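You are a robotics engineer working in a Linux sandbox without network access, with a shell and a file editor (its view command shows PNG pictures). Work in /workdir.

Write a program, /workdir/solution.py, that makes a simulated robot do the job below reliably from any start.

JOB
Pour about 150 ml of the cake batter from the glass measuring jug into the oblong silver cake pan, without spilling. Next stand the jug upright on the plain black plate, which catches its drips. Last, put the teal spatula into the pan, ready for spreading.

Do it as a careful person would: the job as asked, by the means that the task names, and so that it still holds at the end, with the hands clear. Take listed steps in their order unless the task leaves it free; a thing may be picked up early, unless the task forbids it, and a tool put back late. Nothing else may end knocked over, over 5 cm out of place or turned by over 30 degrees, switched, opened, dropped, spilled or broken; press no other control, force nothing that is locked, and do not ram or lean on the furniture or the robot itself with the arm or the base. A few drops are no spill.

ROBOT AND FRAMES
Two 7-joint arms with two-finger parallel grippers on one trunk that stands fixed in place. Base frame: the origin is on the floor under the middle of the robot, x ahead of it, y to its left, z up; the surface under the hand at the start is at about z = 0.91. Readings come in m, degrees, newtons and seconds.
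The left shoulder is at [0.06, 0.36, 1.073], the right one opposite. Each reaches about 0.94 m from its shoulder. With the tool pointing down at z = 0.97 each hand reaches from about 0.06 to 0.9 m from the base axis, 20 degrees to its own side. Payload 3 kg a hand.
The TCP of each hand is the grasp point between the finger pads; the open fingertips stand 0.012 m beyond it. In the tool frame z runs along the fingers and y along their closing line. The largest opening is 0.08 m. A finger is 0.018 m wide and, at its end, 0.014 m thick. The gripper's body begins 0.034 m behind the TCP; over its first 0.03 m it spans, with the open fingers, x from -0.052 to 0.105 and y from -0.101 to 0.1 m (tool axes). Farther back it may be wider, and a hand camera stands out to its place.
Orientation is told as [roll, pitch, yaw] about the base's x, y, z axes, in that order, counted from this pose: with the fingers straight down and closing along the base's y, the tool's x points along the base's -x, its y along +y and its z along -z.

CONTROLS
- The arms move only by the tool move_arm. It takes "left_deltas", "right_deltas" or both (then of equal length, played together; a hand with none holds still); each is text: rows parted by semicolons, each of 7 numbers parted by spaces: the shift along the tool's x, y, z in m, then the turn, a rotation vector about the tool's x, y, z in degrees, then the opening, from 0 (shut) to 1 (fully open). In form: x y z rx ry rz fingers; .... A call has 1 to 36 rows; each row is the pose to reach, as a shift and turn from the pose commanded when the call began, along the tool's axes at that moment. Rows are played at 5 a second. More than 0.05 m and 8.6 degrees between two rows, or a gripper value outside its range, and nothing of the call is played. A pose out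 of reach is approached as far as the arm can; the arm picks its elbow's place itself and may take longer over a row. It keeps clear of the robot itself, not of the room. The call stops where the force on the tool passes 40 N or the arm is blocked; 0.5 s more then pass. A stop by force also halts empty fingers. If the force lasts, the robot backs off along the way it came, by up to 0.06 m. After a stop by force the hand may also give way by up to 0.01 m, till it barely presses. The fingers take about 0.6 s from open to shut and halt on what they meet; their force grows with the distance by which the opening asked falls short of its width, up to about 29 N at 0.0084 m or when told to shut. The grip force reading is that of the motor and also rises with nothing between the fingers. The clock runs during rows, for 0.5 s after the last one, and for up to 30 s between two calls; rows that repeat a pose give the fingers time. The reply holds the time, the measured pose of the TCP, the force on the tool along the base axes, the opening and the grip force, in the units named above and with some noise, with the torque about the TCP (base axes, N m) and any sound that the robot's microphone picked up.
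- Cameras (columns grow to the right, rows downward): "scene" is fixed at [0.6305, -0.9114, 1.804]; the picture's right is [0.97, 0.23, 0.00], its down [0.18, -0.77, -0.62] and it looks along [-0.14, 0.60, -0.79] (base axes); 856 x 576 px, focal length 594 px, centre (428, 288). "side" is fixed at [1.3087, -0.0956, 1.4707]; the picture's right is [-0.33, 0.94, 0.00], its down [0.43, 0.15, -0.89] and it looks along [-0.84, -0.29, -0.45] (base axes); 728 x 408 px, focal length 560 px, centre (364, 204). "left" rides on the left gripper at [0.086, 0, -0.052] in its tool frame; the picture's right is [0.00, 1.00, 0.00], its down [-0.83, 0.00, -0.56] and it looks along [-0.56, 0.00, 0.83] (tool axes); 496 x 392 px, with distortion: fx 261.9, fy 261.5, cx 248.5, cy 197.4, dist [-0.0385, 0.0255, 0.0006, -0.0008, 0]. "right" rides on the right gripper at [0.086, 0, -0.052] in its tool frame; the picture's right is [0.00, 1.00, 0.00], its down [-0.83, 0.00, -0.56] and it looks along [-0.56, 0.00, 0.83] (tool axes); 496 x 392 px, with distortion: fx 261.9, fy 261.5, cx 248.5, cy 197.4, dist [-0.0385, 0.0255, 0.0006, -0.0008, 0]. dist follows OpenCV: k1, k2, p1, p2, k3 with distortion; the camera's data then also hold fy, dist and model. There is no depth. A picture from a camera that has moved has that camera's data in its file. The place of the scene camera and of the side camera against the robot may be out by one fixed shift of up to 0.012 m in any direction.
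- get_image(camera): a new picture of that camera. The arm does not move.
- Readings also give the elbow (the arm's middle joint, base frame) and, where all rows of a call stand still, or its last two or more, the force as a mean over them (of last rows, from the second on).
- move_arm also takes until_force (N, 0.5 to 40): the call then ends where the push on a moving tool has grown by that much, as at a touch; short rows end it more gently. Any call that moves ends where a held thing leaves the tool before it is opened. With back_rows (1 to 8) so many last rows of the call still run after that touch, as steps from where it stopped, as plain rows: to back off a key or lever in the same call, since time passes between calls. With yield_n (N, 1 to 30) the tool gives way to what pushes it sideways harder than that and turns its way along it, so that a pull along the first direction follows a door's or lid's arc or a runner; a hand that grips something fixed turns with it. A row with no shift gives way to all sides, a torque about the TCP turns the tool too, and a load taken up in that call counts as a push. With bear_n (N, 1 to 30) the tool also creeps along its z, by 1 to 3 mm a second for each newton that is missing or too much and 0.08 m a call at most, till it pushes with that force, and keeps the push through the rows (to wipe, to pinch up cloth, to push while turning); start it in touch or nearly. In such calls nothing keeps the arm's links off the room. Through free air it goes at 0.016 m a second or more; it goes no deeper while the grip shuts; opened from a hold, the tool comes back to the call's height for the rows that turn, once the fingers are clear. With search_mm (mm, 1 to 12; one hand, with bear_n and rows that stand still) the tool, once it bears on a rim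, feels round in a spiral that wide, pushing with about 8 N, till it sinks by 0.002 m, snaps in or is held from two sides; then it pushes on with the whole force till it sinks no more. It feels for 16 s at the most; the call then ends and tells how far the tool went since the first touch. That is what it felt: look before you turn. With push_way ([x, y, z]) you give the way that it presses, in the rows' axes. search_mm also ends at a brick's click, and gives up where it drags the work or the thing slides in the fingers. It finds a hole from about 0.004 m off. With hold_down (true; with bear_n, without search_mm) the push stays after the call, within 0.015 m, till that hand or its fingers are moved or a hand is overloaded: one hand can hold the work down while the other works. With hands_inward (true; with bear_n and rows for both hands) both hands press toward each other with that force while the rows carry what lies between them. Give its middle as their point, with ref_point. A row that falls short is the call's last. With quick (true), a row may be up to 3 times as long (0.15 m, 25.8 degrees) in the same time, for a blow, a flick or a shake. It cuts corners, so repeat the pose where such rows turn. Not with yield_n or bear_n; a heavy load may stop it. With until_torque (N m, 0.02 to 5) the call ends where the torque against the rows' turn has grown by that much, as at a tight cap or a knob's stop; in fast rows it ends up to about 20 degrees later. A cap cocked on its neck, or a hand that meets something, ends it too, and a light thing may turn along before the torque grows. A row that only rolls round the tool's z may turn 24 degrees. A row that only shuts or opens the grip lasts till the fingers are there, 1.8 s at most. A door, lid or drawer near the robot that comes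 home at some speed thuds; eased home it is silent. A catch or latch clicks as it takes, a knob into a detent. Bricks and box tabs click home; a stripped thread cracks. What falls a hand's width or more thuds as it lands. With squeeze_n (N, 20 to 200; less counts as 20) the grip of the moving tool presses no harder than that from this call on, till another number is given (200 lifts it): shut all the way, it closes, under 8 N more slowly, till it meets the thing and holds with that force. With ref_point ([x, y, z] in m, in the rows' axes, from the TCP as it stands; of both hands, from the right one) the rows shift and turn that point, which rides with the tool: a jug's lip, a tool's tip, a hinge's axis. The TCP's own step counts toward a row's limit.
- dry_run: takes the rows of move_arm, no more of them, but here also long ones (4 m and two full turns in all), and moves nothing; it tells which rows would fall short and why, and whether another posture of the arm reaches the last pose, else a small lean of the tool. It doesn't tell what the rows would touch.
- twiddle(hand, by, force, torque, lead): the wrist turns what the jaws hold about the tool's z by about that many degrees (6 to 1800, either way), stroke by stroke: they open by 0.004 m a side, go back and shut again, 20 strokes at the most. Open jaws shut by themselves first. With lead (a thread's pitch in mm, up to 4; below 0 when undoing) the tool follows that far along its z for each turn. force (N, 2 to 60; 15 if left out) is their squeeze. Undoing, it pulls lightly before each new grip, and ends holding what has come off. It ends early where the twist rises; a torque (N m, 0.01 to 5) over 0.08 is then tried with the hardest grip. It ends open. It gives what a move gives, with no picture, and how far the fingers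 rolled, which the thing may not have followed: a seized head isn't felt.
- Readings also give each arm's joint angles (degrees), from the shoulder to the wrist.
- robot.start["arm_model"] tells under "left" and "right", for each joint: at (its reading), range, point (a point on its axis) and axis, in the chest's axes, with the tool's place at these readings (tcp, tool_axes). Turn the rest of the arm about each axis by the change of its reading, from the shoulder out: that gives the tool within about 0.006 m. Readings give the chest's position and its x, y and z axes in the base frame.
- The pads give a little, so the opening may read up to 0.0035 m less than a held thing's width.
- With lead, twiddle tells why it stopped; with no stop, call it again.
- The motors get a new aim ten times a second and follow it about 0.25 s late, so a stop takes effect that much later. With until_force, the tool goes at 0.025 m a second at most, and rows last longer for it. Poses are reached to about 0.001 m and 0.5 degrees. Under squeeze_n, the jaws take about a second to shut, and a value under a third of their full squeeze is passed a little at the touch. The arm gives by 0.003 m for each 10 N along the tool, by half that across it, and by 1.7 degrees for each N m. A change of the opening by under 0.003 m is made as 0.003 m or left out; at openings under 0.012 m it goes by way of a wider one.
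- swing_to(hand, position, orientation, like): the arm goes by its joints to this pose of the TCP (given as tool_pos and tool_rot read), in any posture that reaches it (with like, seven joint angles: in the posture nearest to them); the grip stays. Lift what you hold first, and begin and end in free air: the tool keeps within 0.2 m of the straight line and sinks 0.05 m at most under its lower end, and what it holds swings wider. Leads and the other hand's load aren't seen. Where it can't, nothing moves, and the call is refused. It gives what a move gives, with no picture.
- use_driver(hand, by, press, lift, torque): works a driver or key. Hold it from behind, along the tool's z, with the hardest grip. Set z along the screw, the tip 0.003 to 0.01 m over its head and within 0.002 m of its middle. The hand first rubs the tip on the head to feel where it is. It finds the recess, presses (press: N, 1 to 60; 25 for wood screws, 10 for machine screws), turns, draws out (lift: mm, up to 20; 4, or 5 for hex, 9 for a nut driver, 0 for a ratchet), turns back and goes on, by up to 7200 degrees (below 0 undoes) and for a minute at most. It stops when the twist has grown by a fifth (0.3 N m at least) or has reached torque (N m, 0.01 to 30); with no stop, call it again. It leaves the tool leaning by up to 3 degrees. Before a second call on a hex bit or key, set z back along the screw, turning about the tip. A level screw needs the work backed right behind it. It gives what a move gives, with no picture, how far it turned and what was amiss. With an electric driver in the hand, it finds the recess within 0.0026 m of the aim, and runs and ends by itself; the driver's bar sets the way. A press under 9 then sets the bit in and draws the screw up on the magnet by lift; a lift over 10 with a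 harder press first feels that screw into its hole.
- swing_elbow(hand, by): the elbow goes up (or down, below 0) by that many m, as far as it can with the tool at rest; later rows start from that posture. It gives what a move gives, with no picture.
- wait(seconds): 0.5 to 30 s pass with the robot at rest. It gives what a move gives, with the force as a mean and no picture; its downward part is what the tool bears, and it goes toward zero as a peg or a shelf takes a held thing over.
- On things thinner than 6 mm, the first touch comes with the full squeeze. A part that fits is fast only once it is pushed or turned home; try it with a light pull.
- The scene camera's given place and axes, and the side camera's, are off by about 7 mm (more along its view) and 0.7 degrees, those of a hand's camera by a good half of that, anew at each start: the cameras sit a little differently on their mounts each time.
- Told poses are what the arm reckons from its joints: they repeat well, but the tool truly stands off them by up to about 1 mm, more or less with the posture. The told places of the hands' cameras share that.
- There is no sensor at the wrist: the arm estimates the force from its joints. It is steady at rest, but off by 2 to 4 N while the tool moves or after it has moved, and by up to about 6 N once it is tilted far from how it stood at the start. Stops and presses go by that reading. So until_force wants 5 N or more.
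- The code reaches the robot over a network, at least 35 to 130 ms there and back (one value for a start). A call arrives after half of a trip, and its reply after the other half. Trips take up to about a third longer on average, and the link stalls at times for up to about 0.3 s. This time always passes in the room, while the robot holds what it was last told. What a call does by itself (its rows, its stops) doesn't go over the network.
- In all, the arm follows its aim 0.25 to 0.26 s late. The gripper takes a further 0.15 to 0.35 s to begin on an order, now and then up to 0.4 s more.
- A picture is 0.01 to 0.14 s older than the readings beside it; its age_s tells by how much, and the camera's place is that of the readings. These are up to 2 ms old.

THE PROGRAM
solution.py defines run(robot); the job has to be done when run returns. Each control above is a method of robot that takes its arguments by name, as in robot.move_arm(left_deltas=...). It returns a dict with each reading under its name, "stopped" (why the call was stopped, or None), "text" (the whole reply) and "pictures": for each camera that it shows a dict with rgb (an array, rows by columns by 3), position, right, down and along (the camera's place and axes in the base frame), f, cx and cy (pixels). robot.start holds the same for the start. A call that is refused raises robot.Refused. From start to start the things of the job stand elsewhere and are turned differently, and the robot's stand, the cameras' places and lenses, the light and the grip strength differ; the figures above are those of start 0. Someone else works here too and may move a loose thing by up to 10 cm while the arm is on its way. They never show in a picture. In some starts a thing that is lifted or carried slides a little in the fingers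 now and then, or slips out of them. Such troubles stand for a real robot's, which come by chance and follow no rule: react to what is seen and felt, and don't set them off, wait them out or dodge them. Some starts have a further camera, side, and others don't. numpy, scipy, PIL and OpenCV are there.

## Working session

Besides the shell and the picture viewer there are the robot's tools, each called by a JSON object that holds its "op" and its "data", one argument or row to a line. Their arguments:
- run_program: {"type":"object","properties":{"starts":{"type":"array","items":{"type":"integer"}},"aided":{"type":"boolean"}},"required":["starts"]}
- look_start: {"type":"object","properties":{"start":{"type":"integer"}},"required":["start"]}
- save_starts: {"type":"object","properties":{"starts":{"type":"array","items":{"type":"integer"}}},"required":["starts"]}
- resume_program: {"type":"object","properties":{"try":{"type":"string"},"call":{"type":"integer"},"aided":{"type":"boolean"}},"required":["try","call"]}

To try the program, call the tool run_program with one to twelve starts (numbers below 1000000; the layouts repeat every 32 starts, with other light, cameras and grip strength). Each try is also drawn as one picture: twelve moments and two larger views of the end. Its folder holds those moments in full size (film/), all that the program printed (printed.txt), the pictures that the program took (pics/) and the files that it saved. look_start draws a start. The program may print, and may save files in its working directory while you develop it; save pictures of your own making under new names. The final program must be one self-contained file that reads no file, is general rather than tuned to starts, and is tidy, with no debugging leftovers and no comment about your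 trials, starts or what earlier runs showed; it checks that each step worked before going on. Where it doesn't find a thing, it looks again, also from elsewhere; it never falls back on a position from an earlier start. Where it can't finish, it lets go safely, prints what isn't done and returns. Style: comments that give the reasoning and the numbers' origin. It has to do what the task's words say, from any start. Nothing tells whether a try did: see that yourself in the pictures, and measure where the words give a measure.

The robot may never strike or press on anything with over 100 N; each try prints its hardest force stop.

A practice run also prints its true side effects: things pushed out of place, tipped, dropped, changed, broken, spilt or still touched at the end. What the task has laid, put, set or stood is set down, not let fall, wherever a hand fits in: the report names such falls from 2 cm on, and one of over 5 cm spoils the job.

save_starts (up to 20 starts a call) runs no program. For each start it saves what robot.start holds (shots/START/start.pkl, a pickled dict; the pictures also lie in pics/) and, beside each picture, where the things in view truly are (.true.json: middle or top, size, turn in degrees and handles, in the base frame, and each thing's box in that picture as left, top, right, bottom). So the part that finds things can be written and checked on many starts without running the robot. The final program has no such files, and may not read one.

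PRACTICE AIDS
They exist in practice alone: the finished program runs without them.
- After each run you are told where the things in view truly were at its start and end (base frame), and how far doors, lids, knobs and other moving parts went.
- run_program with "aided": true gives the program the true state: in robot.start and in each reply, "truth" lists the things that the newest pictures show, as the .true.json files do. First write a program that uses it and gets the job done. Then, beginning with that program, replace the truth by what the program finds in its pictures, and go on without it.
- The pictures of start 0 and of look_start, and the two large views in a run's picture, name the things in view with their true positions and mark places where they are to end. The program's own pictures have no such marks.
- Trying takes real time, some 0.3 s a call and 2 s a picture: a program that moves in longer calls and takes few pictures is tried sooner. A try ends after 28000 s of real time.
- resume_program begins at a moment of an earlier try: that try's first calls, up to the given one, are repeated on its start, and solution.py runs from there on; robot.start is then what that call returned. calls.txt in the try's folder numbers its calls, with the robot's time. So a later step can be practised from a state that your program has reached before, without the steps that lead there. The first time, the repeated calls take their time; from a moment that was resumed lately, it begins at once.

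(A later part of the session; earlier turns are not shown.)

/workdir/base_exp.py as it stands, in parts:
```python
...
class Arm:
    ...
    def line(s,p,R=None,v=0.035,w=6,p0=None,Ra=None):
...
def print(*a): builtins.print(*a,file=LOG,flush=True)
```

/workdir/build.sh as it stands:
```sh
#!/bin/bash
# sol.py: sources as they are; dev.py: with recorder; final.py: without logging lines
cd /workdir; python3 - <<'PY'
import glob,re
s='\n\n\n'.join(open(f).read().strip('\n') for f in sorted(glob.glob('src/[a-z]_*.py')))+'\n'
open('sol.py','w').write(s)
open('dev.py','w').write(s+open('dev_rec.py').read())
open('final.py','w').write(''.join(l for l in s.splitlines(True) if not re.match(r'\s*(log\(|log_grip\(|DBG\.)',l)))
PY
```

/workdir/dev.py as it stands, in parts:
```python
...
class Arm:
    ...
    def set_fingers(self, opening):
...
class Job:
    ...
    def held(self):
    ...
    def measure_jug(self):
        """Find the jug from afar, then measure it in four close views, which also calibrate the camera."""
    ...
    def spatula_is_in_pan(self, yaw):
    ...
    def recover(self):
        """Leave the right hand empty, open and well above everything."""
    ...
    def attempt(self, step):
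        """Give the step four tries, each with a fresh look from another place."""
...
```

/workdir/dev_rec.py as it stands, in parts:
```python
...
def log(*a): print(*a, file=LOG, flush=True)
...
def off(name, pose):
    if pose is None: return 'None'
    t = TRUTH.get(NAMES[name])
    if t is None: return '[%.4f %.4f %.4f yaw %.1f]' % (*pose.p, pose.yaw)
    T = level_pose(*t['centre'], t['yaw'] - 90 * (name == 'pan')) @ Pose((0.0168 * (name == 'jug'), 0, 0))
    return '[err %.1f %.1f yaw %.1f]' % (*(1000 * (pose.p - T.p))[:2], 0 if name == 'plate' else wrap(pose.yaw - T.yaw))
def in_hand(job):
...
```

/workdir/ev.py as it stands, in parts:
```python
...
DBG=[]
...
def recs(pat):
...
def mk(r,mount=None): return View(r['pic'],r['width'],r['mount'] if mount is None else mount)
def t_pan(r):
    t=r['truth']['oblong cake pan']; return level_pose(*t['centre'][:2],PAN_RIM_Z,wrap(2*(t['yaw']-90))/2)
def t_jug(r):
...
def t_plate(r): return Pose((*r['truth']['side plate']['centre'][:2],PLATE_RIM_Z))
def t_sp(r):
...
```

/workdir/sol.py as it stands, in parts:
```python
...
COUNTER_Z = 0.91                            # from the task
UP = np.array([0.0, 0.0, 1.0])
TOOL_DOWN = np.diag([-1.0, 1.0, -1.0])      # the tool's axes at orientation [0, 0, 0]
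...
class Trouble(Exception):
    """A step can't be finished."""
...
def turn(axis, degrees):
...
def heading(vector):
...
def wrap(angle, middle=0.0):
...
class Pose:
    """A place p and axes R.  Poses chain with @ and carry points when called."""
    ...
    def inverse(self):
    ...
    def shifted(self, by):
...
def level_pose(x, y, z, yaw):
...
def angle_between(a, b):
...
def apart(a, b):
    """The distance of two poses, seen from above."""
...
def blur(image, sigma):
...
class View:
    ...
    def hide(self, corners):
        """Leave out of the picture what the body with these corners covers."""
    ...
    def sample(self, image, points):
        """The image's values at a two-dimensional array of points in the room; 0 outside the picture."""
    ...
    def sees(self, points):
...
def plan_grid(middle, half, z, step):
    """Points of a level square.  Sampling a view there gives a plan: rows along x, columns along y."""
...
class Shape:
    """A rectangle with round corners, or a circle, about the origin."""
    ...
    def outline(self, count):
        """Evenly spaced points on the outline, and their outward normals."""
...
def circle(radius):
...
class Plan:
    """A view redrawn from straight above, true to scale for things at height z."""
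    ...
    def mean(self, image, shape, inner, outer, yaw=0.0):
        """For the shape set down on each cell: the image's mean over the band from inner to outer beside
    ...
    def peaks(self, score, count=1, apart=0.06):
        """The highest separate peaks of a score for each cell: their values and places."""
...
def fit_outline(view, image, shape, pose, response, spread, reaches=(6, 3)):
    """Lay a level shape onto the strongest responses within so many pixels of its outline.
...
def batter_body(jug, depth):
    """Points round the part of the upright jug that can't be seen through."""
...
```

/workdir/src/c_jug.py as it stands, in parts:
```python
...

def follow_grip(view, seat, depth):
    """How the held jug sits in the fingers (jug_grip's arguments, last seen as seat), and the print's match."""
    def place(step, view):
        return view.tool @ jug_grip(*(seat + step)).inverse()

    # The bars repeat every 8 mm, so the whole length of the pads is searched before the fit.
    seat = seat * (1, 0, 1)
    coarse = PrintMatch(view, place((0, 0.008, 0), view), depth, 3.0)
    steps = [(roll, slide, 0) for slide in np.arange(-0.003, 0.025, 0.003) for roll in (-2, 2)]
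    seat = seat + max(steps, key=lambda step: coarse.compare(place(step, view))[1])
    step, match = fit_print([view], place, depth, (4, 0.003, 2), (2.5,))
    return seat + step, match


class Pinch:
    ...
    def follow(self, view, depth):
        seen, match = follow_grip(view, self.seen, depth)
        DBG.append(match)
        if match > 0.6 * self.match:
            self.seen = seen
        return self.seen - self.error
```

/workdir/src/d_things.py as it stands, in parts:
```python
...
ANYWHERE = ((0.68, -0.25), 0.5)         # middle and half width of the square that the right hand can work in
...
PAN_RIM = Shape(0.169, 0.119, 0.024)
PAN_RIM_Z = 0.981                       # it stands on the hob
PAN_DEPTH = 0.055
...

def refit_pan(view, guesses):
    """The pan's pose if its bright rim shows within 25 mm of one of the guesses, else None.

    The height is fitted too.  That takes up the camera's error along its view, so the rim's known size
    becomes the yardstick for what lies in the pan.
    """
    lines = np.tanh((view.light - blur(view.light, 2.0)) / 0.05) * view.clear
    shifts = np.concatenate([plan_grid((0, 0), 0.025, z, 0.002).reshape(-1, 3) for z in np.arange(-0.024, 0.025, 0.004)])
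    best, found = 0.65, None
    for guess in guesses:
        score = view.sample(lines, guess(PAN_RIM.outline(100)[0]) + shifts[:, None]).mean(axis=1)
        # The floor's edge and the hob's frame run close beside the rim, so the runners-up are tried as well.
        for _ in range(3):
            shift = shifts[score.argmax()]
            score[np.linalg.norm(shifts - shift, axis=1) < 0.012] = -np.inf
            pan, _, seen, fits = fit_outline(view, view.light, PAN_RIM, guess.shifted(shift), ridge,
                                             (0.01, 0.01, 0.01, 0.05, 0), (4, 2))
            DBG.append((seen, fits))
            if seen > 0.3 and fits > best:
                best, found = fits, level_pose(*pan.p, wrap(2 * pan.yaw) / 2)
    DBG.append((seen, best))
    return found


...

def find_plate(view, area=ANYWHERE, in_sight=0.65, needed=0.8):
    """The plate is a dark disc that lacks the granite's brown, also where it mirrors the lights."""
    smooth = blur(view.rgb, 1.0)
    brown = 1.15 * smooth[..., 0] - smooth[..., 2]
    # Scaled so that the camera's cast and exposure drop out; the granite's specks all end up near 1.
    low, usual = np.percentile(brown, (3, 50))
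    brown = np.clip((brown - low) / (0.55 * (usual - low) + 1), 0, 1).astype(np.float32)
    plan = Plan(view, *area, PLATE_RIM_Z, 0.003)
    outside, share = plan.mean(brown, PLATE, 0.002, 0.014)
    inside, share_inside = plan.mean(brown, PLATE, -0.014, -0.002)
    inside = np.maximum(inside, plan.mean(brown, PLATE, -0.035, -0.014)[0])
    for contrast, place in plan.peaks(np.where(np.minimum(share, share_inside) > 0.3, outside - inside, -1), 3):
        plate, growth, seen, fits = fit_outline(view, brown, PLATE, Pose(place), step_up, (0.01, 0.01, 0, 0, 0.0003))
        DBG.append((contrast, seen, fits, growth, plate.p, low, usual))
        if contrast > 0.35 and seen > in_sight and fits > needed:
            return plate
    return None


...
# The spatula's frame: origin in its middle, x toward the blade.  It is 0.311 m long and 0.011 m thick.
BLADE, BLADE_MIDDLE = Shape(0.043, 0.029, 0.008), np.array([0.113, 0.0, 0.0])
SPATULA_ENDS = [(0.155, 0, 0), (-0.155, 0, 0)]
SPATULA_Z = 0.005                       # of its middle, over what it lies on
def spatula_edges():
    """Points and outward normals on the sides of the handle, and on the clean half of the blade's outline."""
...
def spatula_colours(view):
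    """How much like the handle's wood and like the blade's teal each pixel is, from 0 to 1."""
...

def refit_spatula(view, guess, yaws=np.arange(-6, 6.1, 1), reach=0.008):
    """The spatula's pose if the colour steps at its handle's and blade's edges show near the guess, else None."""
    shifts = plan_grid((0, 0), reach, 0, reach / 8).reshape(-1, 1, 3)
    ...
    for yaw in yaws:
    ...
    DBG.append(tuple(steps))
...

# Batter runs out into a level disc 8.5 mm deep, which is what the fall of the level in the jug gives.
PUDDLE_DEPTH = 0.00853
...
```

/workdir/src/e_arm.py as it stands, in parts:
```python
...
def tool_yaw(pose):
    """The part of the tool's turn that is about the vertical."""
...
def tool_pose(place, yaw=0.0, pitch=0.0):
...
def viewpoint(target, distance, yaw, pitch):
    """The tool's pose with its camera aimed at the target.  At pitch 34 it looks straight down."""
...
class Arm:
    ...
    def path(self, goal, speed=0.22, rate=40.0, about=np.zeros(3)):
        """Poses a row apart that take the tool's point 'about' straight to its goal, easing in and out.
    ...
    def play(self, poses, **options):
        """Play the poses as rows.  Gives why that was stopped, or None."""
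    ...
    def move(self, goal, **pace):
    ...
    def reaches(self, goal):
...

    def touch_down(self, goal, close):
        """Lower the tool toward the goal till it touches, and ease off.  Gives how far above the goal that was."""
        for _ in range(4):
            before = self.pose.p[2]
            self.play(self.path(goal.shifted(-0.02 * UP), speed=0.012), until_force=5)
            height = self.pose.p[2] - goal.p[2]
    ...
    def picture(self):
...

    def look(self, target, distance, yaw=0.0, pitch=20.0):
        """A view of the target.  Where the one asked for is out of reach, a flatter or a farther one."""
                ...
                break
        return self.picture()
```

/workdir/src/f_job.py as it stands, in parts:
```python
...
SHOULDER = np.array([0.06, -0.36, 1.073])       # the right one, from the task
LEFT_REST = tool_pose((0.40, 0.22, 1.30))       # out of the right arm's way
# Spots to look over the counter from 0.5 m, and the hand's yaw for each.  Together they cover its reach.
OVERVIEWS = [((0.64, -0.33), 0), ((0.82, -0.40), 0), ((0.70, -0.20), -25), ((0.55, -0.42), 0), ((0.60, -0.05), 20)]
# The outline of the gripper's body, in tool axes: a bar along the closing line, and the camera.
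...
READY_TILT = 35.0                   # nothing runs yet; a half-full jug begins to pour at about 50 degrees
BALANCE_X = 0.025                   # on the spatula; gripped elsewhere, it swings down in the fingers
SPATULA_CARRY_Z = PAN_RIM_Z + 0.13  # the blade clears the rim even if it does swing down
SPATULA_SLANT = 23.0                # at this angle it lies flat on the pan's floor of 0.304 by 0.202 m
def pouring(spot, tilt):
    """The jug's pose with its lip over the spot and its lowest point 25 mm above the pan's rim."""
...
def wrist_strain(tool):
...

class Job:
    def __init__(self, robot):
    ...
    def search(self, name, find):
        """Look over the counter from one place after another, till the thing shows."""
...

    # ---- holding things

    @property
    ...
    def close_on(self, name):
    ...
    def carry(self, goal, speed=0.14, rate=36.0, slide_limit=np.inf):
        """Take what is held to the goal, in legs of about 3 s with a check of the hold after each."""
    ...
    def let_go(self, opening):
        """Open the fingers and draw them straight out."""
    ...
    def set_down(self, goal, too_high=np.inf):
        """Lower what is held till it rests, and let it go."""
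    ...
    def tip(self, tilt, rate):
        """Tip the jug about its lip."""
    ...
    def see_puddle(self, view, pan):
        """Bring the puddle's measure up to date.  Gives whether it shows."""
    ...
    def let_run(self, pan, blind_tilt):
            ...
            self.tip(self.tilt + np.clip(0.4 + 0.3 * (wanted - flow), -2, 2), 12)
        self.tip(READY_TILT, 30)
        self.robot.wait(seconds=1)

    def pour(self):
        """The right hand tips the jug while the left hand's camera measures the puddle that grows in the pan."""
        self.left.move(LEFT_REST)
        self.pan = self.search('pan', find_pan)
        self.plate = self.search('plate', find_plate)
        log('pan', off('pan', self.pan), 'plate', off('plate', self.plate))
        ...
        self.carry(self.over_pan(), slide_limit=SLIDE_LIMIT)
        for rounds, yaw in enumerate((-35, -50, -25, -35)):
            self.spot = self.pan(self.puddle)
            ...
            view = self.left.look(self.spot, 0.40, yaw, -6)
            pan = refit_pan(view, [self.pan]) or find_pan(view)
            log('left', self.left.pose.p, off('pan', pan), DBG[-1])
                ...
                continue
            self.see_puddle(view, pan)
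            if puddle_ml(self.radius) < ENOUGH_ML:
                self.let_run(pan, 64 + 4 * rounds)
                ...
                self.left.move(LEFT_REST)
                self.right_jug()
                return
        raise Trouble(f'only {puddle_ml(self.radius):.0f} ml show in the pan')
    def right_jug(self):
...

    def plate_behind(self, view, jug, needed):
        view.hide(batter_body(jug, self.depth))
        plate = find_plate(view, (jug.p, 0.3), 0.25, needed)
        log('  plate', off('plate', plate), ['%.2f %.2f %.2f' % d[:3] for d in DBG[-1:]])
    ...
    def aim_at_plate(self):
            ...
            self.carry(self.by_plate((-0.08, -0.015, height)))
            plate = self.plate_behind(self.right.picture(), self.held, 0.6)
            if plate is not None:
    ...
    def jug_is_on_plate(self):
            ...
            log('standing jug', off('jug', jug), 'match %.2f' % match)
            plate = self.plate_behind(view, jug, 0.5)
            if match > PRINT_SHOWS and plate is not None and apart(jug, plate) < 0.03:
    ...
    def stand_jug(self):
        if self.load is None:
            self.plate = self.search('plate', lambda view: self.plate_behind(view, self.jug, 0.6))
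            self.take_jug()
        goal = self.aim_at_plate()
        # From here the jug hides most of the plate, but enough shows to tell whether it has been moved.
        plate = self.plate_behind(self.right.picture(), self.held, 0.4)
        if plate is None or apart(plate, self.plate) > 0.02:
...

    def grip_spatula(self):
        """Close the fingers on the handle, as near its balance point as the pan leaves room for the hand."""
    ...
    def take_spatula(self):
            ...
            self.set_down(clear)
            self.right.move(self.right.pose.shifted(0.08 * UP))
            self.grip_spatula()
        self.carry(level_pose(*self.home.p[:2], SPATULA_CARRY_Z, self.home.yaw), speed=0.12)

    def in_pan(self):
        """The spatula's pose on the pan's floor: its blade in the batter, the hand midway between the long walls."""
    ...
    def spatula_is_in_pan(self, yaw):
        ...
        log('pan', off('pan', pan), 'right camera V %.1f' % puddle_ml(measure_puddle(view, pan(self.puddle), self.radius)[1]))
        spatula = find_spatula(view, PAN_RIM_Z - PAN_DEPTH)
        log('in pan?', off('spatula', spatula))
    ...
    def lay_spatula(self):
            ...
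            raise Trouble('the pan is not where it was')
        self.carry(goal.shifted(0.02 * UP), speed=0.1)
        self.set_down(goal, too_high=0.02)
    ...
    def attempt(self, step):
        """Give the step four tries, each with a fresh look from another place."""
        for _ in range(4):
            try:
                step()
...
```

View /workdir/pics/v.png

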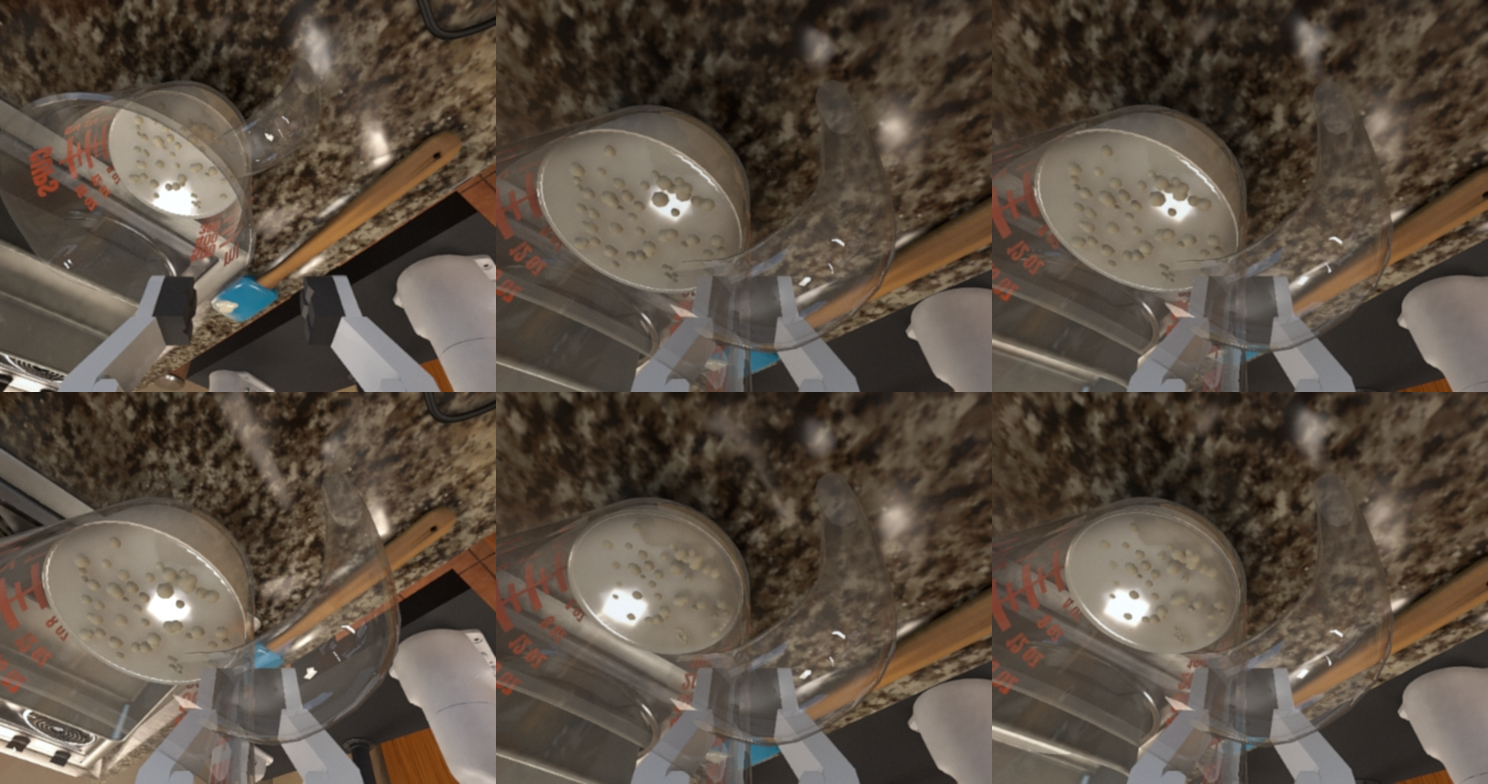

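```bash
cd /workdir; rm -rf src_old23; cp -r src src_old23; python3 - <<'E'
import re
def sub(f,a,b,n=1):
    s=open(f).read(); assert s.count(a)>=1,(f,a); 
    if n==1: assert s.count(a)==1,(f,a,s.count(a))
    open(f,'w').write(s.replace(a,b))
c='src/c_jug.py'; d='src/d_things.py'; j='src/f_job.py'
sub(c,"def follow_grip(view, seat, depth):","def follow_grip(view, seat, depth, farthest):")
sub(c,"""    # The bars repeat every 8 mm, so the whole length of the pads is searched before the fit.
""","""    # The bars repeat, so every slide up to the farthest is tried before the fit, a pad's length at the most.
""")
sub(c,"np.arange(-0.003, 0.025, 0.003) for roll","np.arange(-0.0045, farthest, 0.0015) for roll")
sub(c,"follow_grip(view, seat, depth)\n        self.error","follow_grip(view, seat, depth, 0.007)\n        self.error")
sub(c,"follow_grip(view, self.seen, depth)","follow_grip(view, self.seen, depth, 0.025)")
s=open(d).read()
a=s.index("def refit_pan"); b=s.index("def find_plate")
s=s[:a]+'''def refit_pan(view, guess):
    """The pan's pose if its bright rim shows within 25 mm and 3 degrees of the guess, else None.

    The height is fitted too.  That takes up the camera's error along its view, so the rim's known size
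    becomes the yardstick for what lies in the pan.
    """
    lines = np.tanh((view.light - blur(view.light, 2.0)) / 0.05) * view.clear
    shifts = np.concatenate([plan_grid((0, 0), 0.025, z, 0.002) for z in np.arange(-0.02, 0.021, 0.004)]).reshape(-1, 3)
    rim, likely = PAN_RIM.outline(80)[0], []
    for yaw in (-3, -1.5, 0, 1.5, 3):
        turned = guess @ Pose(R=turn('z', yaw))
        score = view.sample(lines, turned(rim) + shifts[:, None]).mean(axis=1)
        # The floor's edge and the hob's frame run close beside the rim, so the runners-up are tried as well.
        for _ in range(3):
            shift = shifts[score.argmax()]
            likely.append((score.max(), turned.shifted(shift)))
            score[np.linalg.norm(shifts - shift, axis=1) < 0.012] = -np.inf
    fits = [fit_outline(view, view.light, PAN_RIM, pan, ridge, (0.01, 0.01, 0.01, 0.05, 0), (4, 2))
            for _, pan in sorted(likely, key=lambda pair: -pair[0])[:5]]
    pan, _, seen, share = max(fits, key=lambda fit: fit[3])
    DBG.append((round(seen, 2), round(share, 2)))
    # The true rim fits with over 0.7 of its length, the lines beside it with under 0.68.
    return level_pose(*pan.p, wrap(2 * pan.yaw) / 2) if seen > 0.4 and share > 0.68 else None


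def find_pan(view):
    """The pan is smooth inside a sharp rim."""
    plan, found = Plan(view, *ANYWHERE, PAN_RIM_Z, 0.005), []
    for yaw in np.arange(-90, 90, 4.0):
        rim, share = plan.mean(view.edges, PAN_RIM, -0.004, 0.004, yaw)
        inside = plan.mean(view.edges, PAN_RIM, -0.06, -0.008, yaw)[0]
        score, place = plan.peaks(np.where(share > 0.7, rim - 2 * inside, -np.inf))[0]
        found.append((score, yaw, *place))
    _, yaw, *place = max(found)
    return refit_pan(view, level_pose(*place, yaw))


'''+s[b:]
open(d,'w').write(s)
sub(j,"refit_pan(view, [self.pan])","refit_pan(view, self.pan)",0)
E
cat > q7.py <<'E'
from ev import *
rng=np.random.default_rng(0)
for pat in ('019*','02[2-9]*'):
  for name,R in recs(pat):
    out=[]
    idx=[0]+[i for i,r in enumerate(R) if r['side']=='left'][:1]+[i for i,r in enumerate(R) if 'spatula_is_in_pan' in r['tag'].split('/')[-1]][:2]
    for i in idx:
        r=R[i]; v=mk(r); t=t_pan(r); t0=time.time()
        for f in (lambda: find_pan(v), lambda: refit_pan(v,level_pose(*(t.p+np.r_[rng.uniform(-.008,.008,2),0]),t.yaw+rng.uniform(-1,1)))):
            DBG.clear(); p=f()
            out.append(('None' if p is None else '%2.0f'%(1000*apart(p,t)))+'(%.2f)'%DBG[-1][1])
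        out.append('|')
    print(name.ljust(12),*out,'%.1fs'%(time.time()-t0))
E
python3 q7.py
```

```text
019_start0    5(0.88)  5(0.88) |  4(0.78)  4(0.78) | 1.4s
019_start1    1(0.96)  1(0.96) |  7(0.83)  7(0.83) | 1.3s
019_start10   1(0.83)  1(0.83) |  5(0.88)  5(0.88) | 1.3s
019_start12   8(0.94)  8(0.94) | 11(0.81) 11(0.81) | 1.4s
019_start13   3(0.88)  3(0.88) |  1(0.81)  1(0.81) | 1.4s
019_start2    2(0.91)  2(0.94) |  5(0.87)  5(0.87) | 1.5s
019_start3    7(0.97)  6(0.96) |  5(0.88)  5(0.88) | 1.4s
019_start5    3(0.81)  3(0.80) |  4(0.82)  4(0.82) | 1.4s
019_start6    3(0.83)  3(0.83) |  3(0.81)  3(0.81) | 1.4s
019_start7    2(0.90)  2(0.91) |  4(0.82)  4(0.82) | 1.5s
022_start18   1(0.87)  1(0.87) |  7(0.87)  7(0.87) |  2(0.82)  2(0.82) |  2(0.82)  2(0.82) | 1.4s
022_start5    3(0.78)  3(0.77) |  4(0.72)  4(0.72) |  1(0.78)  1(0.78) |  1(0.77)  1(0.77) | 1.4s
023_start34   7(0.74)  7(0.74) | 1.5s
023_start46   5(0.91)  5(0.91) |  5(0.81)  5(0.81) |  1(0.78)  1(0.78) |  1(0.78)  1(0.78) | 1.4s
023_start47   2(0.87)  2(0.86) |  7(0.86)  7(0.86) |  2(0.78)  2(0.78) |  3(0.79)  3(0.79) | 1.4s
023_start48   1(0.95)  1(0.95) |  6(0.80)  6(0.80) |  2(0.78)  2(0.78) |  2(0.82)  2(0.82) | 1.4s
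023_start49   3(0.86)  3(0.86) |  6(0.81)  6(0.80) |  1(0.79)  1(0.79) |  1(0.83)  1(0.83) | 1.4s
023_start51   3(0.87)  3(0.89) |  3(0.83)  3(0.83) |  1(0.82)  1(0.82) |  1(0.82)  1(0.82) | 1.3s
```

```bash
cd /workdir; cat > q8.py <<'E'
from ev import *
import multiprocessing as mp
src=open('sol.py').read().replace('seen > 0.4 and share > 0.68','True'); exec(src)
def one(a):
    name,i,r=a; v=mk(r); t=t_pan(r); DBG.clear(); p=find_pan(v)
    vis=v.sees(t(PAN_RIM.outline(100)[0])[None]).mean()
    return (1000*apart(p,t),*DBG[-1],vis,name,i,r['tag'][-20:],r['side'])
J=[]
for pat in ('02[2-9]*','019*'):
  for name,R in recs(pat):
    L=[i for i,r in enumerate(R) if r['side']=='left']
    for i,r in enumerate(R):
        if 'oblong cake pan' in r['truth'] and ((r['tag'].endswith('search') and i<12) or i in L[::6]): J.append((name,i,r))
with mp.Pool(os.cpu_count()) as P: res=P.map(one,J)
ok=[r for r in res if r[0]<13]; bad=[r for r in res if r[0]>=13]
print(len(ok),len(bad),os.cpu_count())
for r in sorted(ok,key=lambda r:r[2])[:12]: print('OK  %.0f seen %.2f share %.2f vis %.2f %s %d %s %s'%r)
for r in sorted(bad,key=lambda r:-r[2])[:25]: print('BAD %.0f seen %.2f share %.2f vis %.2f %s %d %s %s'%r)
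E
time OMP_NUM_THREADS=1 python3 q8.py
```

```text
140 19 2
OK  7 seen 0.58 share 0.59 vis 0.59 023_start34 6 pour/search right
OK  7 seen 0.58 share 0.61 vis 0.59 023_start34 2 pour/search right
OK  4 seen 0.97 share 0.64 vis 0.96 022_start5 19 pour/let_run left
OK  4 seen 0.96 share 0.70 vis 0.96 022_start5 25 pour/let_run left
OK  4 seen 0.96 share 0.72 vis 0.96 022_start5 13 pour left
OK  7 seen 0.87 share 0.73 vis 0.88 023_start34 1 pour/search right
OK  8 seen 0.62 share 0.73 vis 0.72 023_start34 4 pour/search right
OK  7 seen 0.87 share 0.74 vis 0.88 023_start34 0 pour/search right
OK  4 seen 0.92 share 0.74 vis 0.91 019_start0 35 pour left
OK  4 seen 0.96 share 0.75 vis 0.96 022_start5 37 pour/let_run left
OK  4 seen 0.88 share 0.75 vis 0.89 019_start7 29 pour left
OK  4 seen 0.92 share 0.76 vis 0.91 019_start0 23 pour left
BAD 18 seen 0.59 share 0.79 vis 0.54 023_start51 2 pour/search right
BAD 15 seen 0.57 share 0.75 vis 0.54 023_start49 1 pour/search right
BAD 13 seen 0.57 share 0.74 vis 0.55 023_start49 3 pour/search right
BAD 17 seen 0.65 share 0.69 vis 0.72 023_start34 10 pour/search right
BAD 55 seen 0.80 share 0.49 vis 0.59 023_start34 8 pour/search right
BAD 92 seen 0.67 share 0.48 vis 0.47 022_start5 2 pour/search right
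BAD 72 seen 0.69 share 0.45 vis 0.45 022_start18 2 pour/search right
BAD 519 seen 1.00 share 0.42 vis 0.89 019_start7 35 pour left
BAD 32 seen 0.90 share 0.39 vis 0.90 023_start49 27 pour/let_run left
BAD 496 seen 1.00 share 0.34 vis 0.90 023_start49 39 pour/let_run left
BAD 533 seen 1.00 share 0.32 vis 0.92 019_start6 36 pour left
BAD 599 seen 1.00 share 0.30 vis 0.90 023_start49 33 pour/let_run left
BAD 472 seen 1.00 share 0.30 vis 0.89 019_start2 30 pour left
BAD 524 seen 1.00 share 0.28 vis 0.91 023_start48 31 pour/let_run left
BAD 547 seen 1.00 share 0.28 vis 0.91 023_start48 37 pour/let_run left
BAD 498 seen 1.00 share 0.28 vis 0.89 023_start51 43 pour/let_run left
BAD 28 seen 0.73 share 0.25 vis 0.62 023_start34 11 pour/search right
BAD 33 seen 0.72 share 0.23 vis 0.62 023_start34 5 pour/search right
BAD 592 seen 0.82 share 0.17 vis 0.89 023_start51 31 pour/let_run left
real	1m19.328s
user	2m28.127s
sys	0m7.837s
```

```bash
cd /workdir; python3 - <<'E'
def sub(f,a,b,n=1):
    s=open(f).read(); assert s.count(a)>=1,(f,a); 
    if n==1: assert s.count(a)==1,(f,a,s.count(a))
    open(f,'w').write(s.replace(a,b))
d='src/d_things.py'; j='src/f_job.py'
sub(d,'''def refit_pan(view, guess):
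    """The pan's pose if its bright rim shows within 25 mm and 3 degrees of the guess, else None.
''','''def fit_rim(view, guess):
    """The best fit of the pan's bright rim within 25 mm and 3 degrees of the guess, as fit_outline gives it.
''')
s=open(d).read()
a=s.index("    pan, _, seen, share = max(fits"); b=s.index("def find_plate")
s=s[:a]+'''    return max(fits, key=lambda fit: fit[3])


def find_pan(view, *last):
    """The pan is smooth inside a sharp rim.  Once batter lies in it, its last place may be the better guess."""
    plan, found = Plan(view, *ANYWHERE, PAN_RIM_Z, 0.005), []
    for yaw in np.arange(-90, 90, 4.0):
        rim, share = plan.mean(view.edges, PAN_RIM, -0.004, 0.004, yaw)
        inside = plan.mean(view.edges, PAN_RIM, -0.06, -0.008, yaw)[0]
        score, place = plan.peaks(np.where(share > 0.7, rim - 2 * inside, -np.inf))[0]
        found.append((score, *place, yaw))
    guesses = [level_pose(*max(found)[1:]), *last]
    pan, _, seen, fits = max((fit_rim(view, guess) for guess in guesses), key=lambda fit: fit[3])
    DBG.append((round(seen, 2), round(fits, 2)))
    # With three sides in sight the rim fits along two thirds of its length or more, other lines along under half.
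    return level_pose(*pan.p, wrap(2 * pan.yaw) / 2) if seen > 0.7 and fits > 0.55 else None


'''+s[b:]
open(d,'w').write(s)
E
cat > q9.py <<'E'
from ev import *
# plate candidates in the views with the jug in hand or on the plate
T=[];F=[]
for pat in ('019*','02[2-9]*'):
  for name,R in recs(pat):
    seat=None
    for i,r in enumerate(R):
        if 'grip' in r: seat=r['grip']; depth=r['depth']
        last=r['tag'].split('/')[-1]
        if r['side']!='right' or seat is None or last not in ('aim_at_plate','stand_jug','jug_is_on_plate'): continue
        v=mk(r); jug=t_jug(r); v.hide(batter_body(jug,depth))
        DBG.clear(); p=find_plate(v,(jug.p,0.3),2,2); t=t_plate(r)
        for d in DBG:
            e=np.linalg.norm((d[4]-t.p)[:2]); (T if e<0.04 else F).append((d[0]*d[2],d[0],d[1],d[2],e,name,i,last))
print(len(T),len(F))
for t in sorted(T): print('T %.2f = %.2f %.2f %.2f %.3f %s %d %s'%t)
for t in sorted(F)[-8:]: print('F %.2f = %.2f %.2f %.2f %.3f %s %d %s'%t)
E
python3 q9.py
```

```text
56 106
T 0.02 = 0.18 0.55 0.12 0.023 023_start49 48 stand_jug
T 0.04 = 0.18 0.42 0.20 0.036 022_start18 46 aim_at_plate
T 0.15 = 0.37 0.79 0.41 0.003 019_start13 42 stand_jug
T 0.18 = 0.46 0.34 0.39 0.030 023_start49 48 stand_jug
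T 0.20 = 0.42 0.86 0.47 0.001 019_start0 42 stand_jug
T 0.21 = 0.43 0.86 0.49 0.000 019_start1 43 stand_jug
T 0.21 = 0.43 0.76 0.49 0.002 019_start12 43 stand_jug
T 0.22 = 0.40 0.83 0.55 0.002 019_start6 44 stand_jug
T 0.23 = 0.44 0.87 0.52 0.002 019_start10 44 stand_jug
T 0.27 = 0.46 0.88 0.58 0.001 019_start2 46 stand_jug
T 0.28 = 0.46 1.00 0.62 0.001 019_start13 43 stand_jug
T 0.28 = 0.51 0.54 0.55 0.010 023_start47 47 stand_jug
T 0.29 = 0.47 1.00 0.62 0.001 019_start7 47 stand_jug
T 0.30 = 0.47 0.83 0.64 0.001 019_start3 46 stand_jug
T 0.30 = 0.51 1.00 0.60 0.001 019_start13 44 stand_jug
T 0.30 = 0.51 0.82 0.60 0.000 019_start7 45 stand_jug
T 0.31 = 0.56 0.46 0.55 0.007 023_start49 69 stand_jug
T 0.31 = 0.54 0.52 0.58 0.009 023_start46 47 stand_jug
T 0.33 = 0.53 1.00 0.63 0.001 019_start0 44 stand_jug
T 0.33 = 0.46 1.00 0.73 0.001 019_start7 46 stand_jug
T 0.35 = 0.59 0.58 0.60 0.009 022_start18 48 stand_jug
T 0.35 = 0.52 1.00 0.68 0.001 019_start0 43 stand_jug
T 0.35 = 0.51 1.00 0.69 0.002 019_start12 44 stand_jug
T 0.37 = 0.55 0.57 0.66 0.007 023_start48 48 stand_jug
T 0.37 = 0.52 1.00 0.70 0.001 019_start2 47 stand_jug
T 0.37 = 0.50 1.00 0.73 0.002 019_start5 46 stand_jug
T 0.37 = 0.54 1.00 0.69 0.000 019_start1 44 stand_jug
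T 0.37 = 0.55 1.00 0.68 0.000 019_start6 45 stand_jug
T 0.37 = 0.52 1.00 0.71 0.001 023_start49 70 jug_is_on_plate
T 0.37 = 0.55 1.00 0.68 0.001 019_start10 45 stand_jug
T 0.38 = 0.51 1.00 0.75 0.002 022_start5 48 jug_is_on_plate
T 0.38 = 0.61 1.00 0.63 0.002 019_start3 48 stand_jug
T 0.39 = 0.56 0.79 0.69 0.003 019_start5 45 stand_jug
T 0.39 = 0.53 1.00 0.74 0.001 023_start46 48 jug_is_on_plate
T 0.41 = 0.59 1.00 0.68 0.001 023_start51 51 jug_is_on_plate
T 0.41 = 0.62 1.00 0.67 0.002 019_start12 45 stand_jug
T 0.41 = 0.60 1.00 0.68 0.001 019_start1 45 stand_jug
T 0.42 = 0.63 1.00 0.66 0.001 019_start6 46 stand_jug
T 0.42 = 0.62 1.00 0.68 0.002 019_start10 46 stand_jug
T 0.42 = 0.57 1.00 0.74 0.001 023_start48 49 jug_is_on_plate
T 0.43 = 0.58 1.00 0.73 0.001 023_start47 48 jug_is_on_plate
T 0.43 = 0.59 1.00 0.73 0.002 019_start3 47 stand_jug
T 0.45 = 0.58 1.00 0.78 0.001 022_start18 49 jug_is_on_plate
T 0.46 = 0.65 0.53 0.70 0.004 022_start5 45 aim_at_plate
T 0.46 = 0.61 1.00 0.75 0.003 019_start5 47 stand_jug
T 0.47 = 0.64 1.00 0.74 0.001 019_start2 48 stand_jug
T 0.50 = 0.66 0.38 0.76 0.003 023_start49 46 aim_at_plate
T 0.50 = 0.63 0.53 0.79 0.007 023_start51 50 stand_jug
T 0.54 = 0.73 0.53 0.75 0.002 022_start5 47 stand_jug
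T 0.55 = 0.69 0.43 0.81 0.003 023_start49 50 aim_at_plate
T 0.57 = 0.71 0.53 0.80 0.002 023_start47 45 aim_at_plate
T 0.58 = 0.73 0.49 0.80 0.001 023_start49 67 aim_at_plate
T 0.58 = 0.71 0.53 0.83 0.001 023_start46 45 aim_at_plate
T 0.61 = 0.77 0.51 0.79 0.001 023_start51 48 aim_at_plate
T 0.62 = 0.73 0.54 0.85 0.001 022_start18 46 aim_at_plate
T 0.63 = 0.72 0.53 0.88 0.001 023_start48 46 aim_at_plate
F 0.10 = 0.31 0.42 0.32 0.299 023_start51 51 jug_is_on_plate
F 0.11 = 0.31 0.31 0.35 0.332 019_start7 46 stand_jug
F 0.11 = 0.32 0.28 0.35 0.095 019_start6 44 stand_jug
F 0.12 = 0.34 0.31 0.35 0.307 019_start2 46 stand_jug
F 0.16 = 0.31 0.29 0.51 0.319 019_start10 45 stand_jug
F 0.16 = 0.33 0.32 0.50 0.333 019_start2 47 stand_jug
F 0.17 = 0.24 0.54 0.68 0.284 019_start6 45 stand_jug
F 0.19 = 0.34 0.38 0.56 0.295 022_start18 49 jug_is_on_plate
```

```bash
cd /workdir; python3 - <<'E'
def sub(f,a,b,n=1):
    s=open(f).read(); assert s.count(a)>=1,(f,a); 
    if n==1: assert s.count(a)==1,(f,a,s.count(a))
    open(f,'w').write(s.replace(a,b))
def between(f,a,b,new):
    s=open(f).read(); i=s.index(a); k=s.index(b,i); open(f,'w').write(s[:i]+new+s[k:])
d='src/d_things.py'; j='src/f_job.py'; e='src/e_arm.py'
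sub(d,"def find_plate(view, area=ANYWHERE, in_sight=0.65, needed=0.8):","def find_plate(view, area=ANYWHERE, needed=0.27):")
sub(d,"""        if contrast > 0.35 and seen > in_sight and fits > needed:
""","""        # Contrast times fit is over a third for the plate, and under a fifth for the hob and the mixers.
        if seen > 0.25 and contrast * fits > needed:
""")
between(d,"def refit_spatula","# Batter runs out",'''def refit_spatula(view, guess, yaws=np.arange(-6, 6.1, 1), reach=0.008, rises=(0.0,)):
    """The spatula's pose if the colour steps at its handle's and blade's edges show near the guess, else None.
    The guess is turned about the blade, shifted sideways, and raised along the line of sight."""
    sight = view.pose.p - guess(BLADE_MIDDLE)
    shifts = np.concatenate([plan_grid((0, 0), reach, 0, reach / 8) + rise * sight / sight[2] for rise in rises])
    shifts, colours, edges, fits = shifts.reshape(-1, 1, 3), spatula_colours(view), spatula_edges(), []
    for yaw in yaws:
        pose, steps = guess @ Pose(BLADE_MIDDLE, turn('z', yaw)) @ Pose(-BLADE_MIDDLE), []
        for colour, (points, normals) in zip(colours, edges):
            inner, outer = (pose(points + way * normals) + shifts for way in (-0.003, 0.003))
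            seen = view.sees(inner) & view.sees(outer)
            step = (view.sample(colour, inner) - view.sample(colour, outer)) * seen
            steps.append(step.sum(axis=1) / np.maximum(seen.sum(axis=1), 12))
        k = np.argmax(sum(steps))
        fits.append((np.array(steps)[:, k], pose.shifted(shifts[k, 0])))
    steps, pose = max(fits, key=lambda fit: fit[0].sum())
    DBG.append(tuple(steps))
    # The handle's step is about 0.5 and the blade's 0.9; chance gives under 0.15 for one of them.
    return pose if steps.min() > 0.2 else None


def find_spatula(view, z=COUNTER_Z + SPATULA_Z):
    """The blade is a teal patch, and the handle runs out from it in some direction.  The spatula is taken
    to lie level, at the height that the blade's size tells; z is a guess of that."""
    plan, teal = Plan(view, *ANYWHERE, z, 0.003), spatula_colours(view)[1]
    inside, outside = (plan.mean(teal, circle(0.03), *band)[0] for band in ((-1, 0), (0.02, 0.035)))
    heights = COUNTER_Z + SPATULA_Z + np.arange(0, 0.13, 0.015)
    for _, place in plan.peaks(inside - outside, 3):
        pose = refit_spatula(view, Pose(place - BLADE_MIDDLE), np.arange(0, 360, 3), 0.024)
        pose = pose and refit_spatula(view, pose, np.arange(-4, 4.1, 2), 0.016, heights - z)
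        if pose is not None:
            return refit_spatula(view, pose)
    return None


def place_spatula(views, fits):
    """The spatula's true height and slope, from its level fits in a view from either side of it.

    Each camera and its fit span a plane, and the spatula lies where the two planes meet.  The rays to the
    blade's root tell where along that line.
    """
    eyes = [view.pose.p for view in views]
    rays = [fit(BLADE_ROOT) - eye for fit, eye in zip(fits, eyes)]
    axis = np.cross(*[np.cross(ray, fit.R[:, 0]) for ray, fit in zip(rays, fits)])
    axis *= np.sign(axis @ fits[0].R[:, 0]) / np.linalg.norm(axis)
    near, far = np.linalg.lstsq(np.c_[rays[0], -rays[1]], eyes[1] - eyes[0], rcond=None)[0]
    root = (eyes[0] + near * rays[0] + eyes[1] + far * rays[1]) / 2
    return Pose(root, turn('z', heading(axis)) @ turn('y', -np.degrees(np.arcsin(axis[2])))) @ Pose(-BLADE_ROOT)


''')
sub(d,"BLADE, BLADE_MIDDLE = Shape(0.043, 0.029, 0.008), np.array([0.113, 0.0, 0.0])\n","BLADE = Shape(0.043, 0.029, 0.008)\nBLADE_ROOT, BLADE_MIDDLE = np.array([0.07, 0.0, 0.0]), np.array([0.113, 0.0, 0.0])\n")

sub(e,'''    def touch_down(self, goal, close):
        """Lower the tool toward the goal till it touches, and ease off.  Gives how far above the goal that was."""''',
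'''    def touch_down(self, goal, close, beyond=0.02):
        """Lower the tool toward the goal till it touches, and ease off.  Gives how far above the goal that was."""''')
sub(e,"goal.shifted(-0.02 * UP), speed=0.012)","goal.shifted(-beyond * UP), speed=0.012)")
between(e,"    def look(self","        return self.picture()",'''    def aim(self, target, distance, yaw, pitch):
        """Point the camera at the target.  Where the view asked for is out of reach, a flatter or a farther one."""
        for farther, lean in product((0, 0.05, 0.1), np.arange(pitch, -21, -6)):
            pose = viewpoint(target, distance + farther, yaw, lean)
            if self.reaches(pose.shifted(0.015 * UP)):
                self.play(self.path(pose) + [pose])
                return

    def look(self, target, distance, yaw=0.0, pitch=20.0):
        self.aim(target, distance, yaw, pitch)
''')

sub(j,"((0.82, -0.40), 0)","((0.88, -0.44), 0)")
sub(j,"SPATULA_CARRY_Z = PAN_RIM_Z + 0.13  # the blade clears the rim even if it does swing down","SPATULA_CARRY_Z = PAN_RIM_Z + 0.065 # it clears the rim even if it slides 10 mm and tips 15 degrees")
sub(j,"LEFT_REST = tool_pose((0.40, 0.22, 1.30))       # out of the right arm's way\n","LEFT_REST = tool_pose((0.40, 0.22, 1.30))       # out of the right arm's way\nLEFT_YAWS = (-35, -50, -25, -35)                # from there it sees the pan past the right hand\n")
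sub(j,'''class Job:''','''def hand_fits(tool, pan):
    """Whether the hand comes down to this pose 5 mm clear of the pan's rim and the foot of its wall."""
    rim, outward = PAN_RIM.outline(200)
    x, y, z = (tool.inverse() @ pan)(np.r_[rim, rim - 0.017 * outward - PAN_DEPTH * UP]).T
    bar, camera = (abs(x) < 0.045) & (abs(y) < 0.105), (abs(x - 0.07) < 0.04) & (abs(y) < 0.03)
    fingers = (abs(x) < 0.014) & (abs(y) < 0.035)
    return not np.any(((bar | camera) & (z < -0.029)) | (fingers & (z < 0.017)))


class Job:''')
sub(j,'''    # ---- holding things
''','''    def confirm_pan(self, view):
        """The pan as the left camera sees it, if it still stands where it was.  Else its new place is noted."""
        pan = find_pan(view, self.pan)
        log('left', self.left.pose.p, off('pan', pan), DBG[-1], in_hand(self))
        # This camera isn't calibrated, and errs by up to about 11 mm.
        if pan is None or (apart(pan, self.pan) < 0.015 and angle_between(pan, self.pan) < 4):
            return pan
        self.pan = level_pose(*pan.p[:2], PAN_RIM_Z, pan.yaw)
        self.left.move(LEFT_REST)
        return None

    # ---- holding things
''')
between(j,"        for rounds, yaw in enumerate((-35","            self.see_puddle(view, pan)\n",'''        for rounds, yaw in enumerate(LEFT_YAWS):
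            self.spot = self.pan(self.puddle)
            self.carry(pouring(self.spot, READY_TILT), rate=25)
            self.tilt = READY_TILT
            view = self.left.look(self.spot, 0.40, yaw, -6)
            pan = self.confirm_pan(view)
            if pan is None:
                continue
''')
sub(j,"find_plate(view, (jug.p, 0.3), 0.25, needed)","find_plate(view, (jug.p, 0.3), needed)")
sub(j,"def plate_behind(self, view, jug, needed):","def plate_behind(self, view, jug, needed=0.27):")
sub(j,"self.held, 0.6)","self.held)")
sub(j,"view, jug, 0.5)","view, jug, 0.2)")
sub(j,"self.held, 0.4)","self.held, 0.2)")
sub(j,"self.plate_behind(view, self.jug, 0.6)","self.plate_behind(view, self.jug)")
between(j,"    def grip_spatula","    def in_pan",'''    def measure_spatula(self):
        """Its pose, and the tool's axes on it.  After a fall it may lean on the pan, so it is seen from two sides."""
        rough = self.search('spatula', find_spatula)
        # The camera goes on the blade's side, unless the wrist can't turn so.
        axes = min(turn('z', 180) @ TOOL_DOWN, TOOL_DOWN, key=lambda R: wrist_strain(rough @ Pose(R=R)) > 150)
        self.right.opening = 0.03
        views = [self.right.look(rough((BALANCE_X, side, 0)), 0.28, tool_yaw(rough @ Pose(R=axes)), 28)
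                 for side in (-0.06, 0.06)]
        fits = [find_spatula(view, rough.p[2]) for view in views]
        spatula = place_spatula(views, fits) if all(fits) else None
        log('spatula', off('spatula', rough), [off('spatula', fit) for fit in fits], off('spatula', spatula), np.round(DBG[-1], 2))
        if spatula is None or not -0.01 < spatula(SPATULA_ENDS)[:, 2].min() - COUNTER_Z < 0.09:
            raise Trouble('the spatula is not where it seemed to be')
        if spatula.p[2] < COUNTER_Z + 0.012:
            spatula = level_pose(*spatula.p[:2], COUNTER_Z + SPATULA_Z, spatula.yaw)
        return spatula, axes

    def grip_spatula(self):
        """Close the fingers on the handle, as near its balance point as the pan leaves room for the hand."""
        spatula, axes = self.measure_spatula()
        # At this height the fingertips, 12 mm beyond the TCP, stand on what it lies on.
        grips = [Pose((BALANCE_X + x, 0, 0.012 - SPATULA_Z), axes) for x in sorted(np.arange(-16, 4) / 100, key=abs)]
        grips = [grip for grip in grips if hand_fits(spatula @ grip, self.pan)]
        if not grips:
            raise Trouble('there is no room for the hand beside the pan')
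        tool = spatula @ grips[0]
        self.right.move(tool @ Pose((0, 0, -0.1)))
        self.right.move(tool @ Pose((0, 0, -0.05)))
        seen = refit_spatula(self.right.picture(), spatula)
        log('  pre-grasp', grips[0].p, off('spatula', seen), np.round(DBG[-1], 2))
        # From the handle's side the fingers hide the blade, and the check is left to their closing.
        if axes[0, 0] > 0 and (seen is None or apart(seen, spatula) > 0.007):
            raise Trouble('the spatula was moved')
        self.right.move(tool @ Pose((0, 0, -0.015)), speed=0.06)
        self.right.touch_down(tool, 0.002, beyond=0.006)
        self.close_on('spatula')
        self.load, self.grip = 'spatula', grips[0]
        self.home = self.held

    def take_spatula(self):
        self.grip_spatula()
        miss = self.grip.p[0] - BALANCE_X
        if abs(miss) > 0.015 and self.home.p[2] < COUNTER_Z + 0.02:
            # Draw it clear of the pan along its length, and take it anew.
            clear = self.home @ Pose((miss + 0.015 * np.sign(miss), 0, 0))
            self.carry(clear.shifted(0.003 * UP), speed=0.04)
            self.set_down(clear)
            self.right.move(self.right.pose.shifted(0.08 * UP))
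            self.grip_spatula()

''')
sub(j,"refit_pan(view, self.pan) or self.search('pan', find_pan)","find_pan(view, self.pan) or self.search('pan', find_pan)")
sub(j,"find_spatula(view, PAN_RIM_Z - PAN_DEPTH)","find_spatula(view)")
between(j,"        for _ in range(3):\n            goal = self.in_pan()","        self.carry(goal.shifted(0.02 * UP), speed=0.1)",'''        # The blade fills the right camera's picture, so the left one makes sure of the pan.
        for yaw in LEFT_YAWS:
            self.left.aim(self.pan.p, 0.46, yaw - 15, -6)
            goal = self.in_pan()
            for over in (self.held, goal):
                self.carry(level_pose(*over.p[:2], SPATULA_CARRY_Z, over.yaw), speed=0.16, rate=40)
            if self.confirm_pan(self.left.picture()):
                break
        else:
            raise Trouble('the pan is not where it was')
''')
sub(j,"""        self.right.move(self.right.pose.shifted(0.08 * UP))
        if not (self.spatula""","""        self.left.move(LEFT_REST)
        self.right.move(self.right.pose.shifted(0.08 * UP))
        if not (self.spatula""")
sub(j,"""            self.tip(READY_TILT, 30)
            self.left.move(LEFT_REST)
            self.right_jug()
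        height""","""            self.right_jug()
        height""")
sub(j,'''        if self.load is None:
            self.let_go(0.04)
        else:
            try:''','''        self.left.play(self.left.path(LEFT_REST))
        if self.load is None and self.right.pose.p[2] < 1.1:
            self.let_go(0.04)
        elif self.load is not None:
            try:''')
sub(j,"Give the step four tries","Give the step six tries")
sub(j,"        for _ in range(4):\n            try:","        for _ in range(6):\n            try:")
sub('dev_rec.py',"return '[err %.1f %.1f yaw %.1f]' % (*(1000 * (pose.p - T.p))[:2], 0 if name == 'plate' else wrap(pose.yaw - T.yaw))",
"return '[%.1f %.1f yaw %.1f%s]' % (*(1000 * (pose.p - T.p))[:2], 0 if name == 'plate' else wrap(pose.yaw - T.yaw), ' z %.0f tilt %.0f/%s' % (1000 * (pose.p - T.p)[2], pose.tilt, t['tilt']) if name == 'spatula' else '')")
E
./build.sh; cat > q10.py <<'E'
from ev import *
for pat in ('02[2-9]*',):
  for name,R in recs(pat):
    out=[]
    for i,r in enumerate(R):
        tg=r['tag'].split('/')
        if tg[-1]=='spatula_is_in_pan' or tg[-2:]==['grip_spatula','search'] or (tg[-1]=='grip_spatula' and r['tool'][0][2]>1.05):
            v=mk(r); t0=time.time(); p=find_spatula(v); t=t_sp(r)
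            out.append(tg[-1][:3]+('(None)' if p is None else '(%.0f z%.0f %.0f)'%(1000*apart(p,t),1000*(p.p-t.p)[2],wrap(p.yaw-t.yaw)))+('' if 'teal spatula' in r['fresh'] else '*'))
    print(name,*out,'%.1fs'%(time.time()-t0))
E
python3 q10.py
```

```text
022_start18 spa(1 z0 0) sea(1 z0 0) gri(1 z0 -1) sea(2 z0 0) gri(2 z0 0) spa(2 z-3 0) 1.0s
022_start5 spa(20 z45 0) sea(3 z15 -1) gri(1 z0 -1) spa(2 z-3 0) 0.7s
023_start34 0.8s
023_start46 spa(13 z30 0) sea(1 z0 -1) gri(1 z0 -1) spa(1 z-3 0) 1.0s
023_start47 spa(12 z15 0) sea(1 z0 0) gri(0 z0 0) spa(3 z-18 0) 0.8s
023_start48 spa(19 z45 1) sea(1 z0 -0) gri(1 z0 -0) spa(5 z-18 0) 0.8s
023_start49 spa(5 z15 -1) sea(None) sea(1 z0 -1) gri(0 z0 -1) spa(None) sea(1 z0 0) gri(1 z0 0) spa(10 z30 0) sea(1 z0 -1) gri(1 z0 -1) spa(4 z-4 0) sea(2 z-4 0) gri(1 z-4 0) sea(3 z12 0) gri(1 z12 0) spa(1 z-3 -1) 0.9s
023_start51 spa(13 z30 0) sea(1 z0 -1) gri(1 z0 -1) spa(3 z12 0) 0.9s
```

```bash
cd /workdir; cat > dev_drop.py <<'E'

def _run(robot):
    job = Job(robot)
    job.left.move(LEFT_REST)
    job.pan = job.search('pan', find_pan); job.plate = job.search('plate', find_plate)
    job.measure_jug()
    job.spatula_is_in_pan(0)
    home = None
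    for part in (0.5, 0.62, 0.74, 0.86):
        try:
            job.take_spatula()
            home = home or job.held
            job.carry(level_pose(*job.held.p[:2], SPATULA_CARRY_Z, job.held.yaw))
            job.carry(level_pose(*home.p[:2], SPATULA_CARRY_Z, home.yaw))
            goal = job.in_pan(); goal = level_pose(*goal.p[:2], SPATULA_CARRY_Z, goal.yaw)
            path = job.right.path(goal @ job.grip, 0.16, 40, job.grip.inverse().p)
            job.right.play(path[:int(part * len(path))])
            job.right.set_fingers(0.03); job.load = None
            job.recover()
        except Trouble as t:
            log('HARNESS', t); job.recover(); continue
        job.right.picture()
        log('==== DROPPED', part, TRUTH.get('teal spatula'), 'pan', job.pan.p)
        log('==== RESULT', job.attempt(job.lay_spatula), TRUTH.get('teal spatula'))
E
cat dev.py dev_drop.py > solution.py
```

```text
(no output)
```

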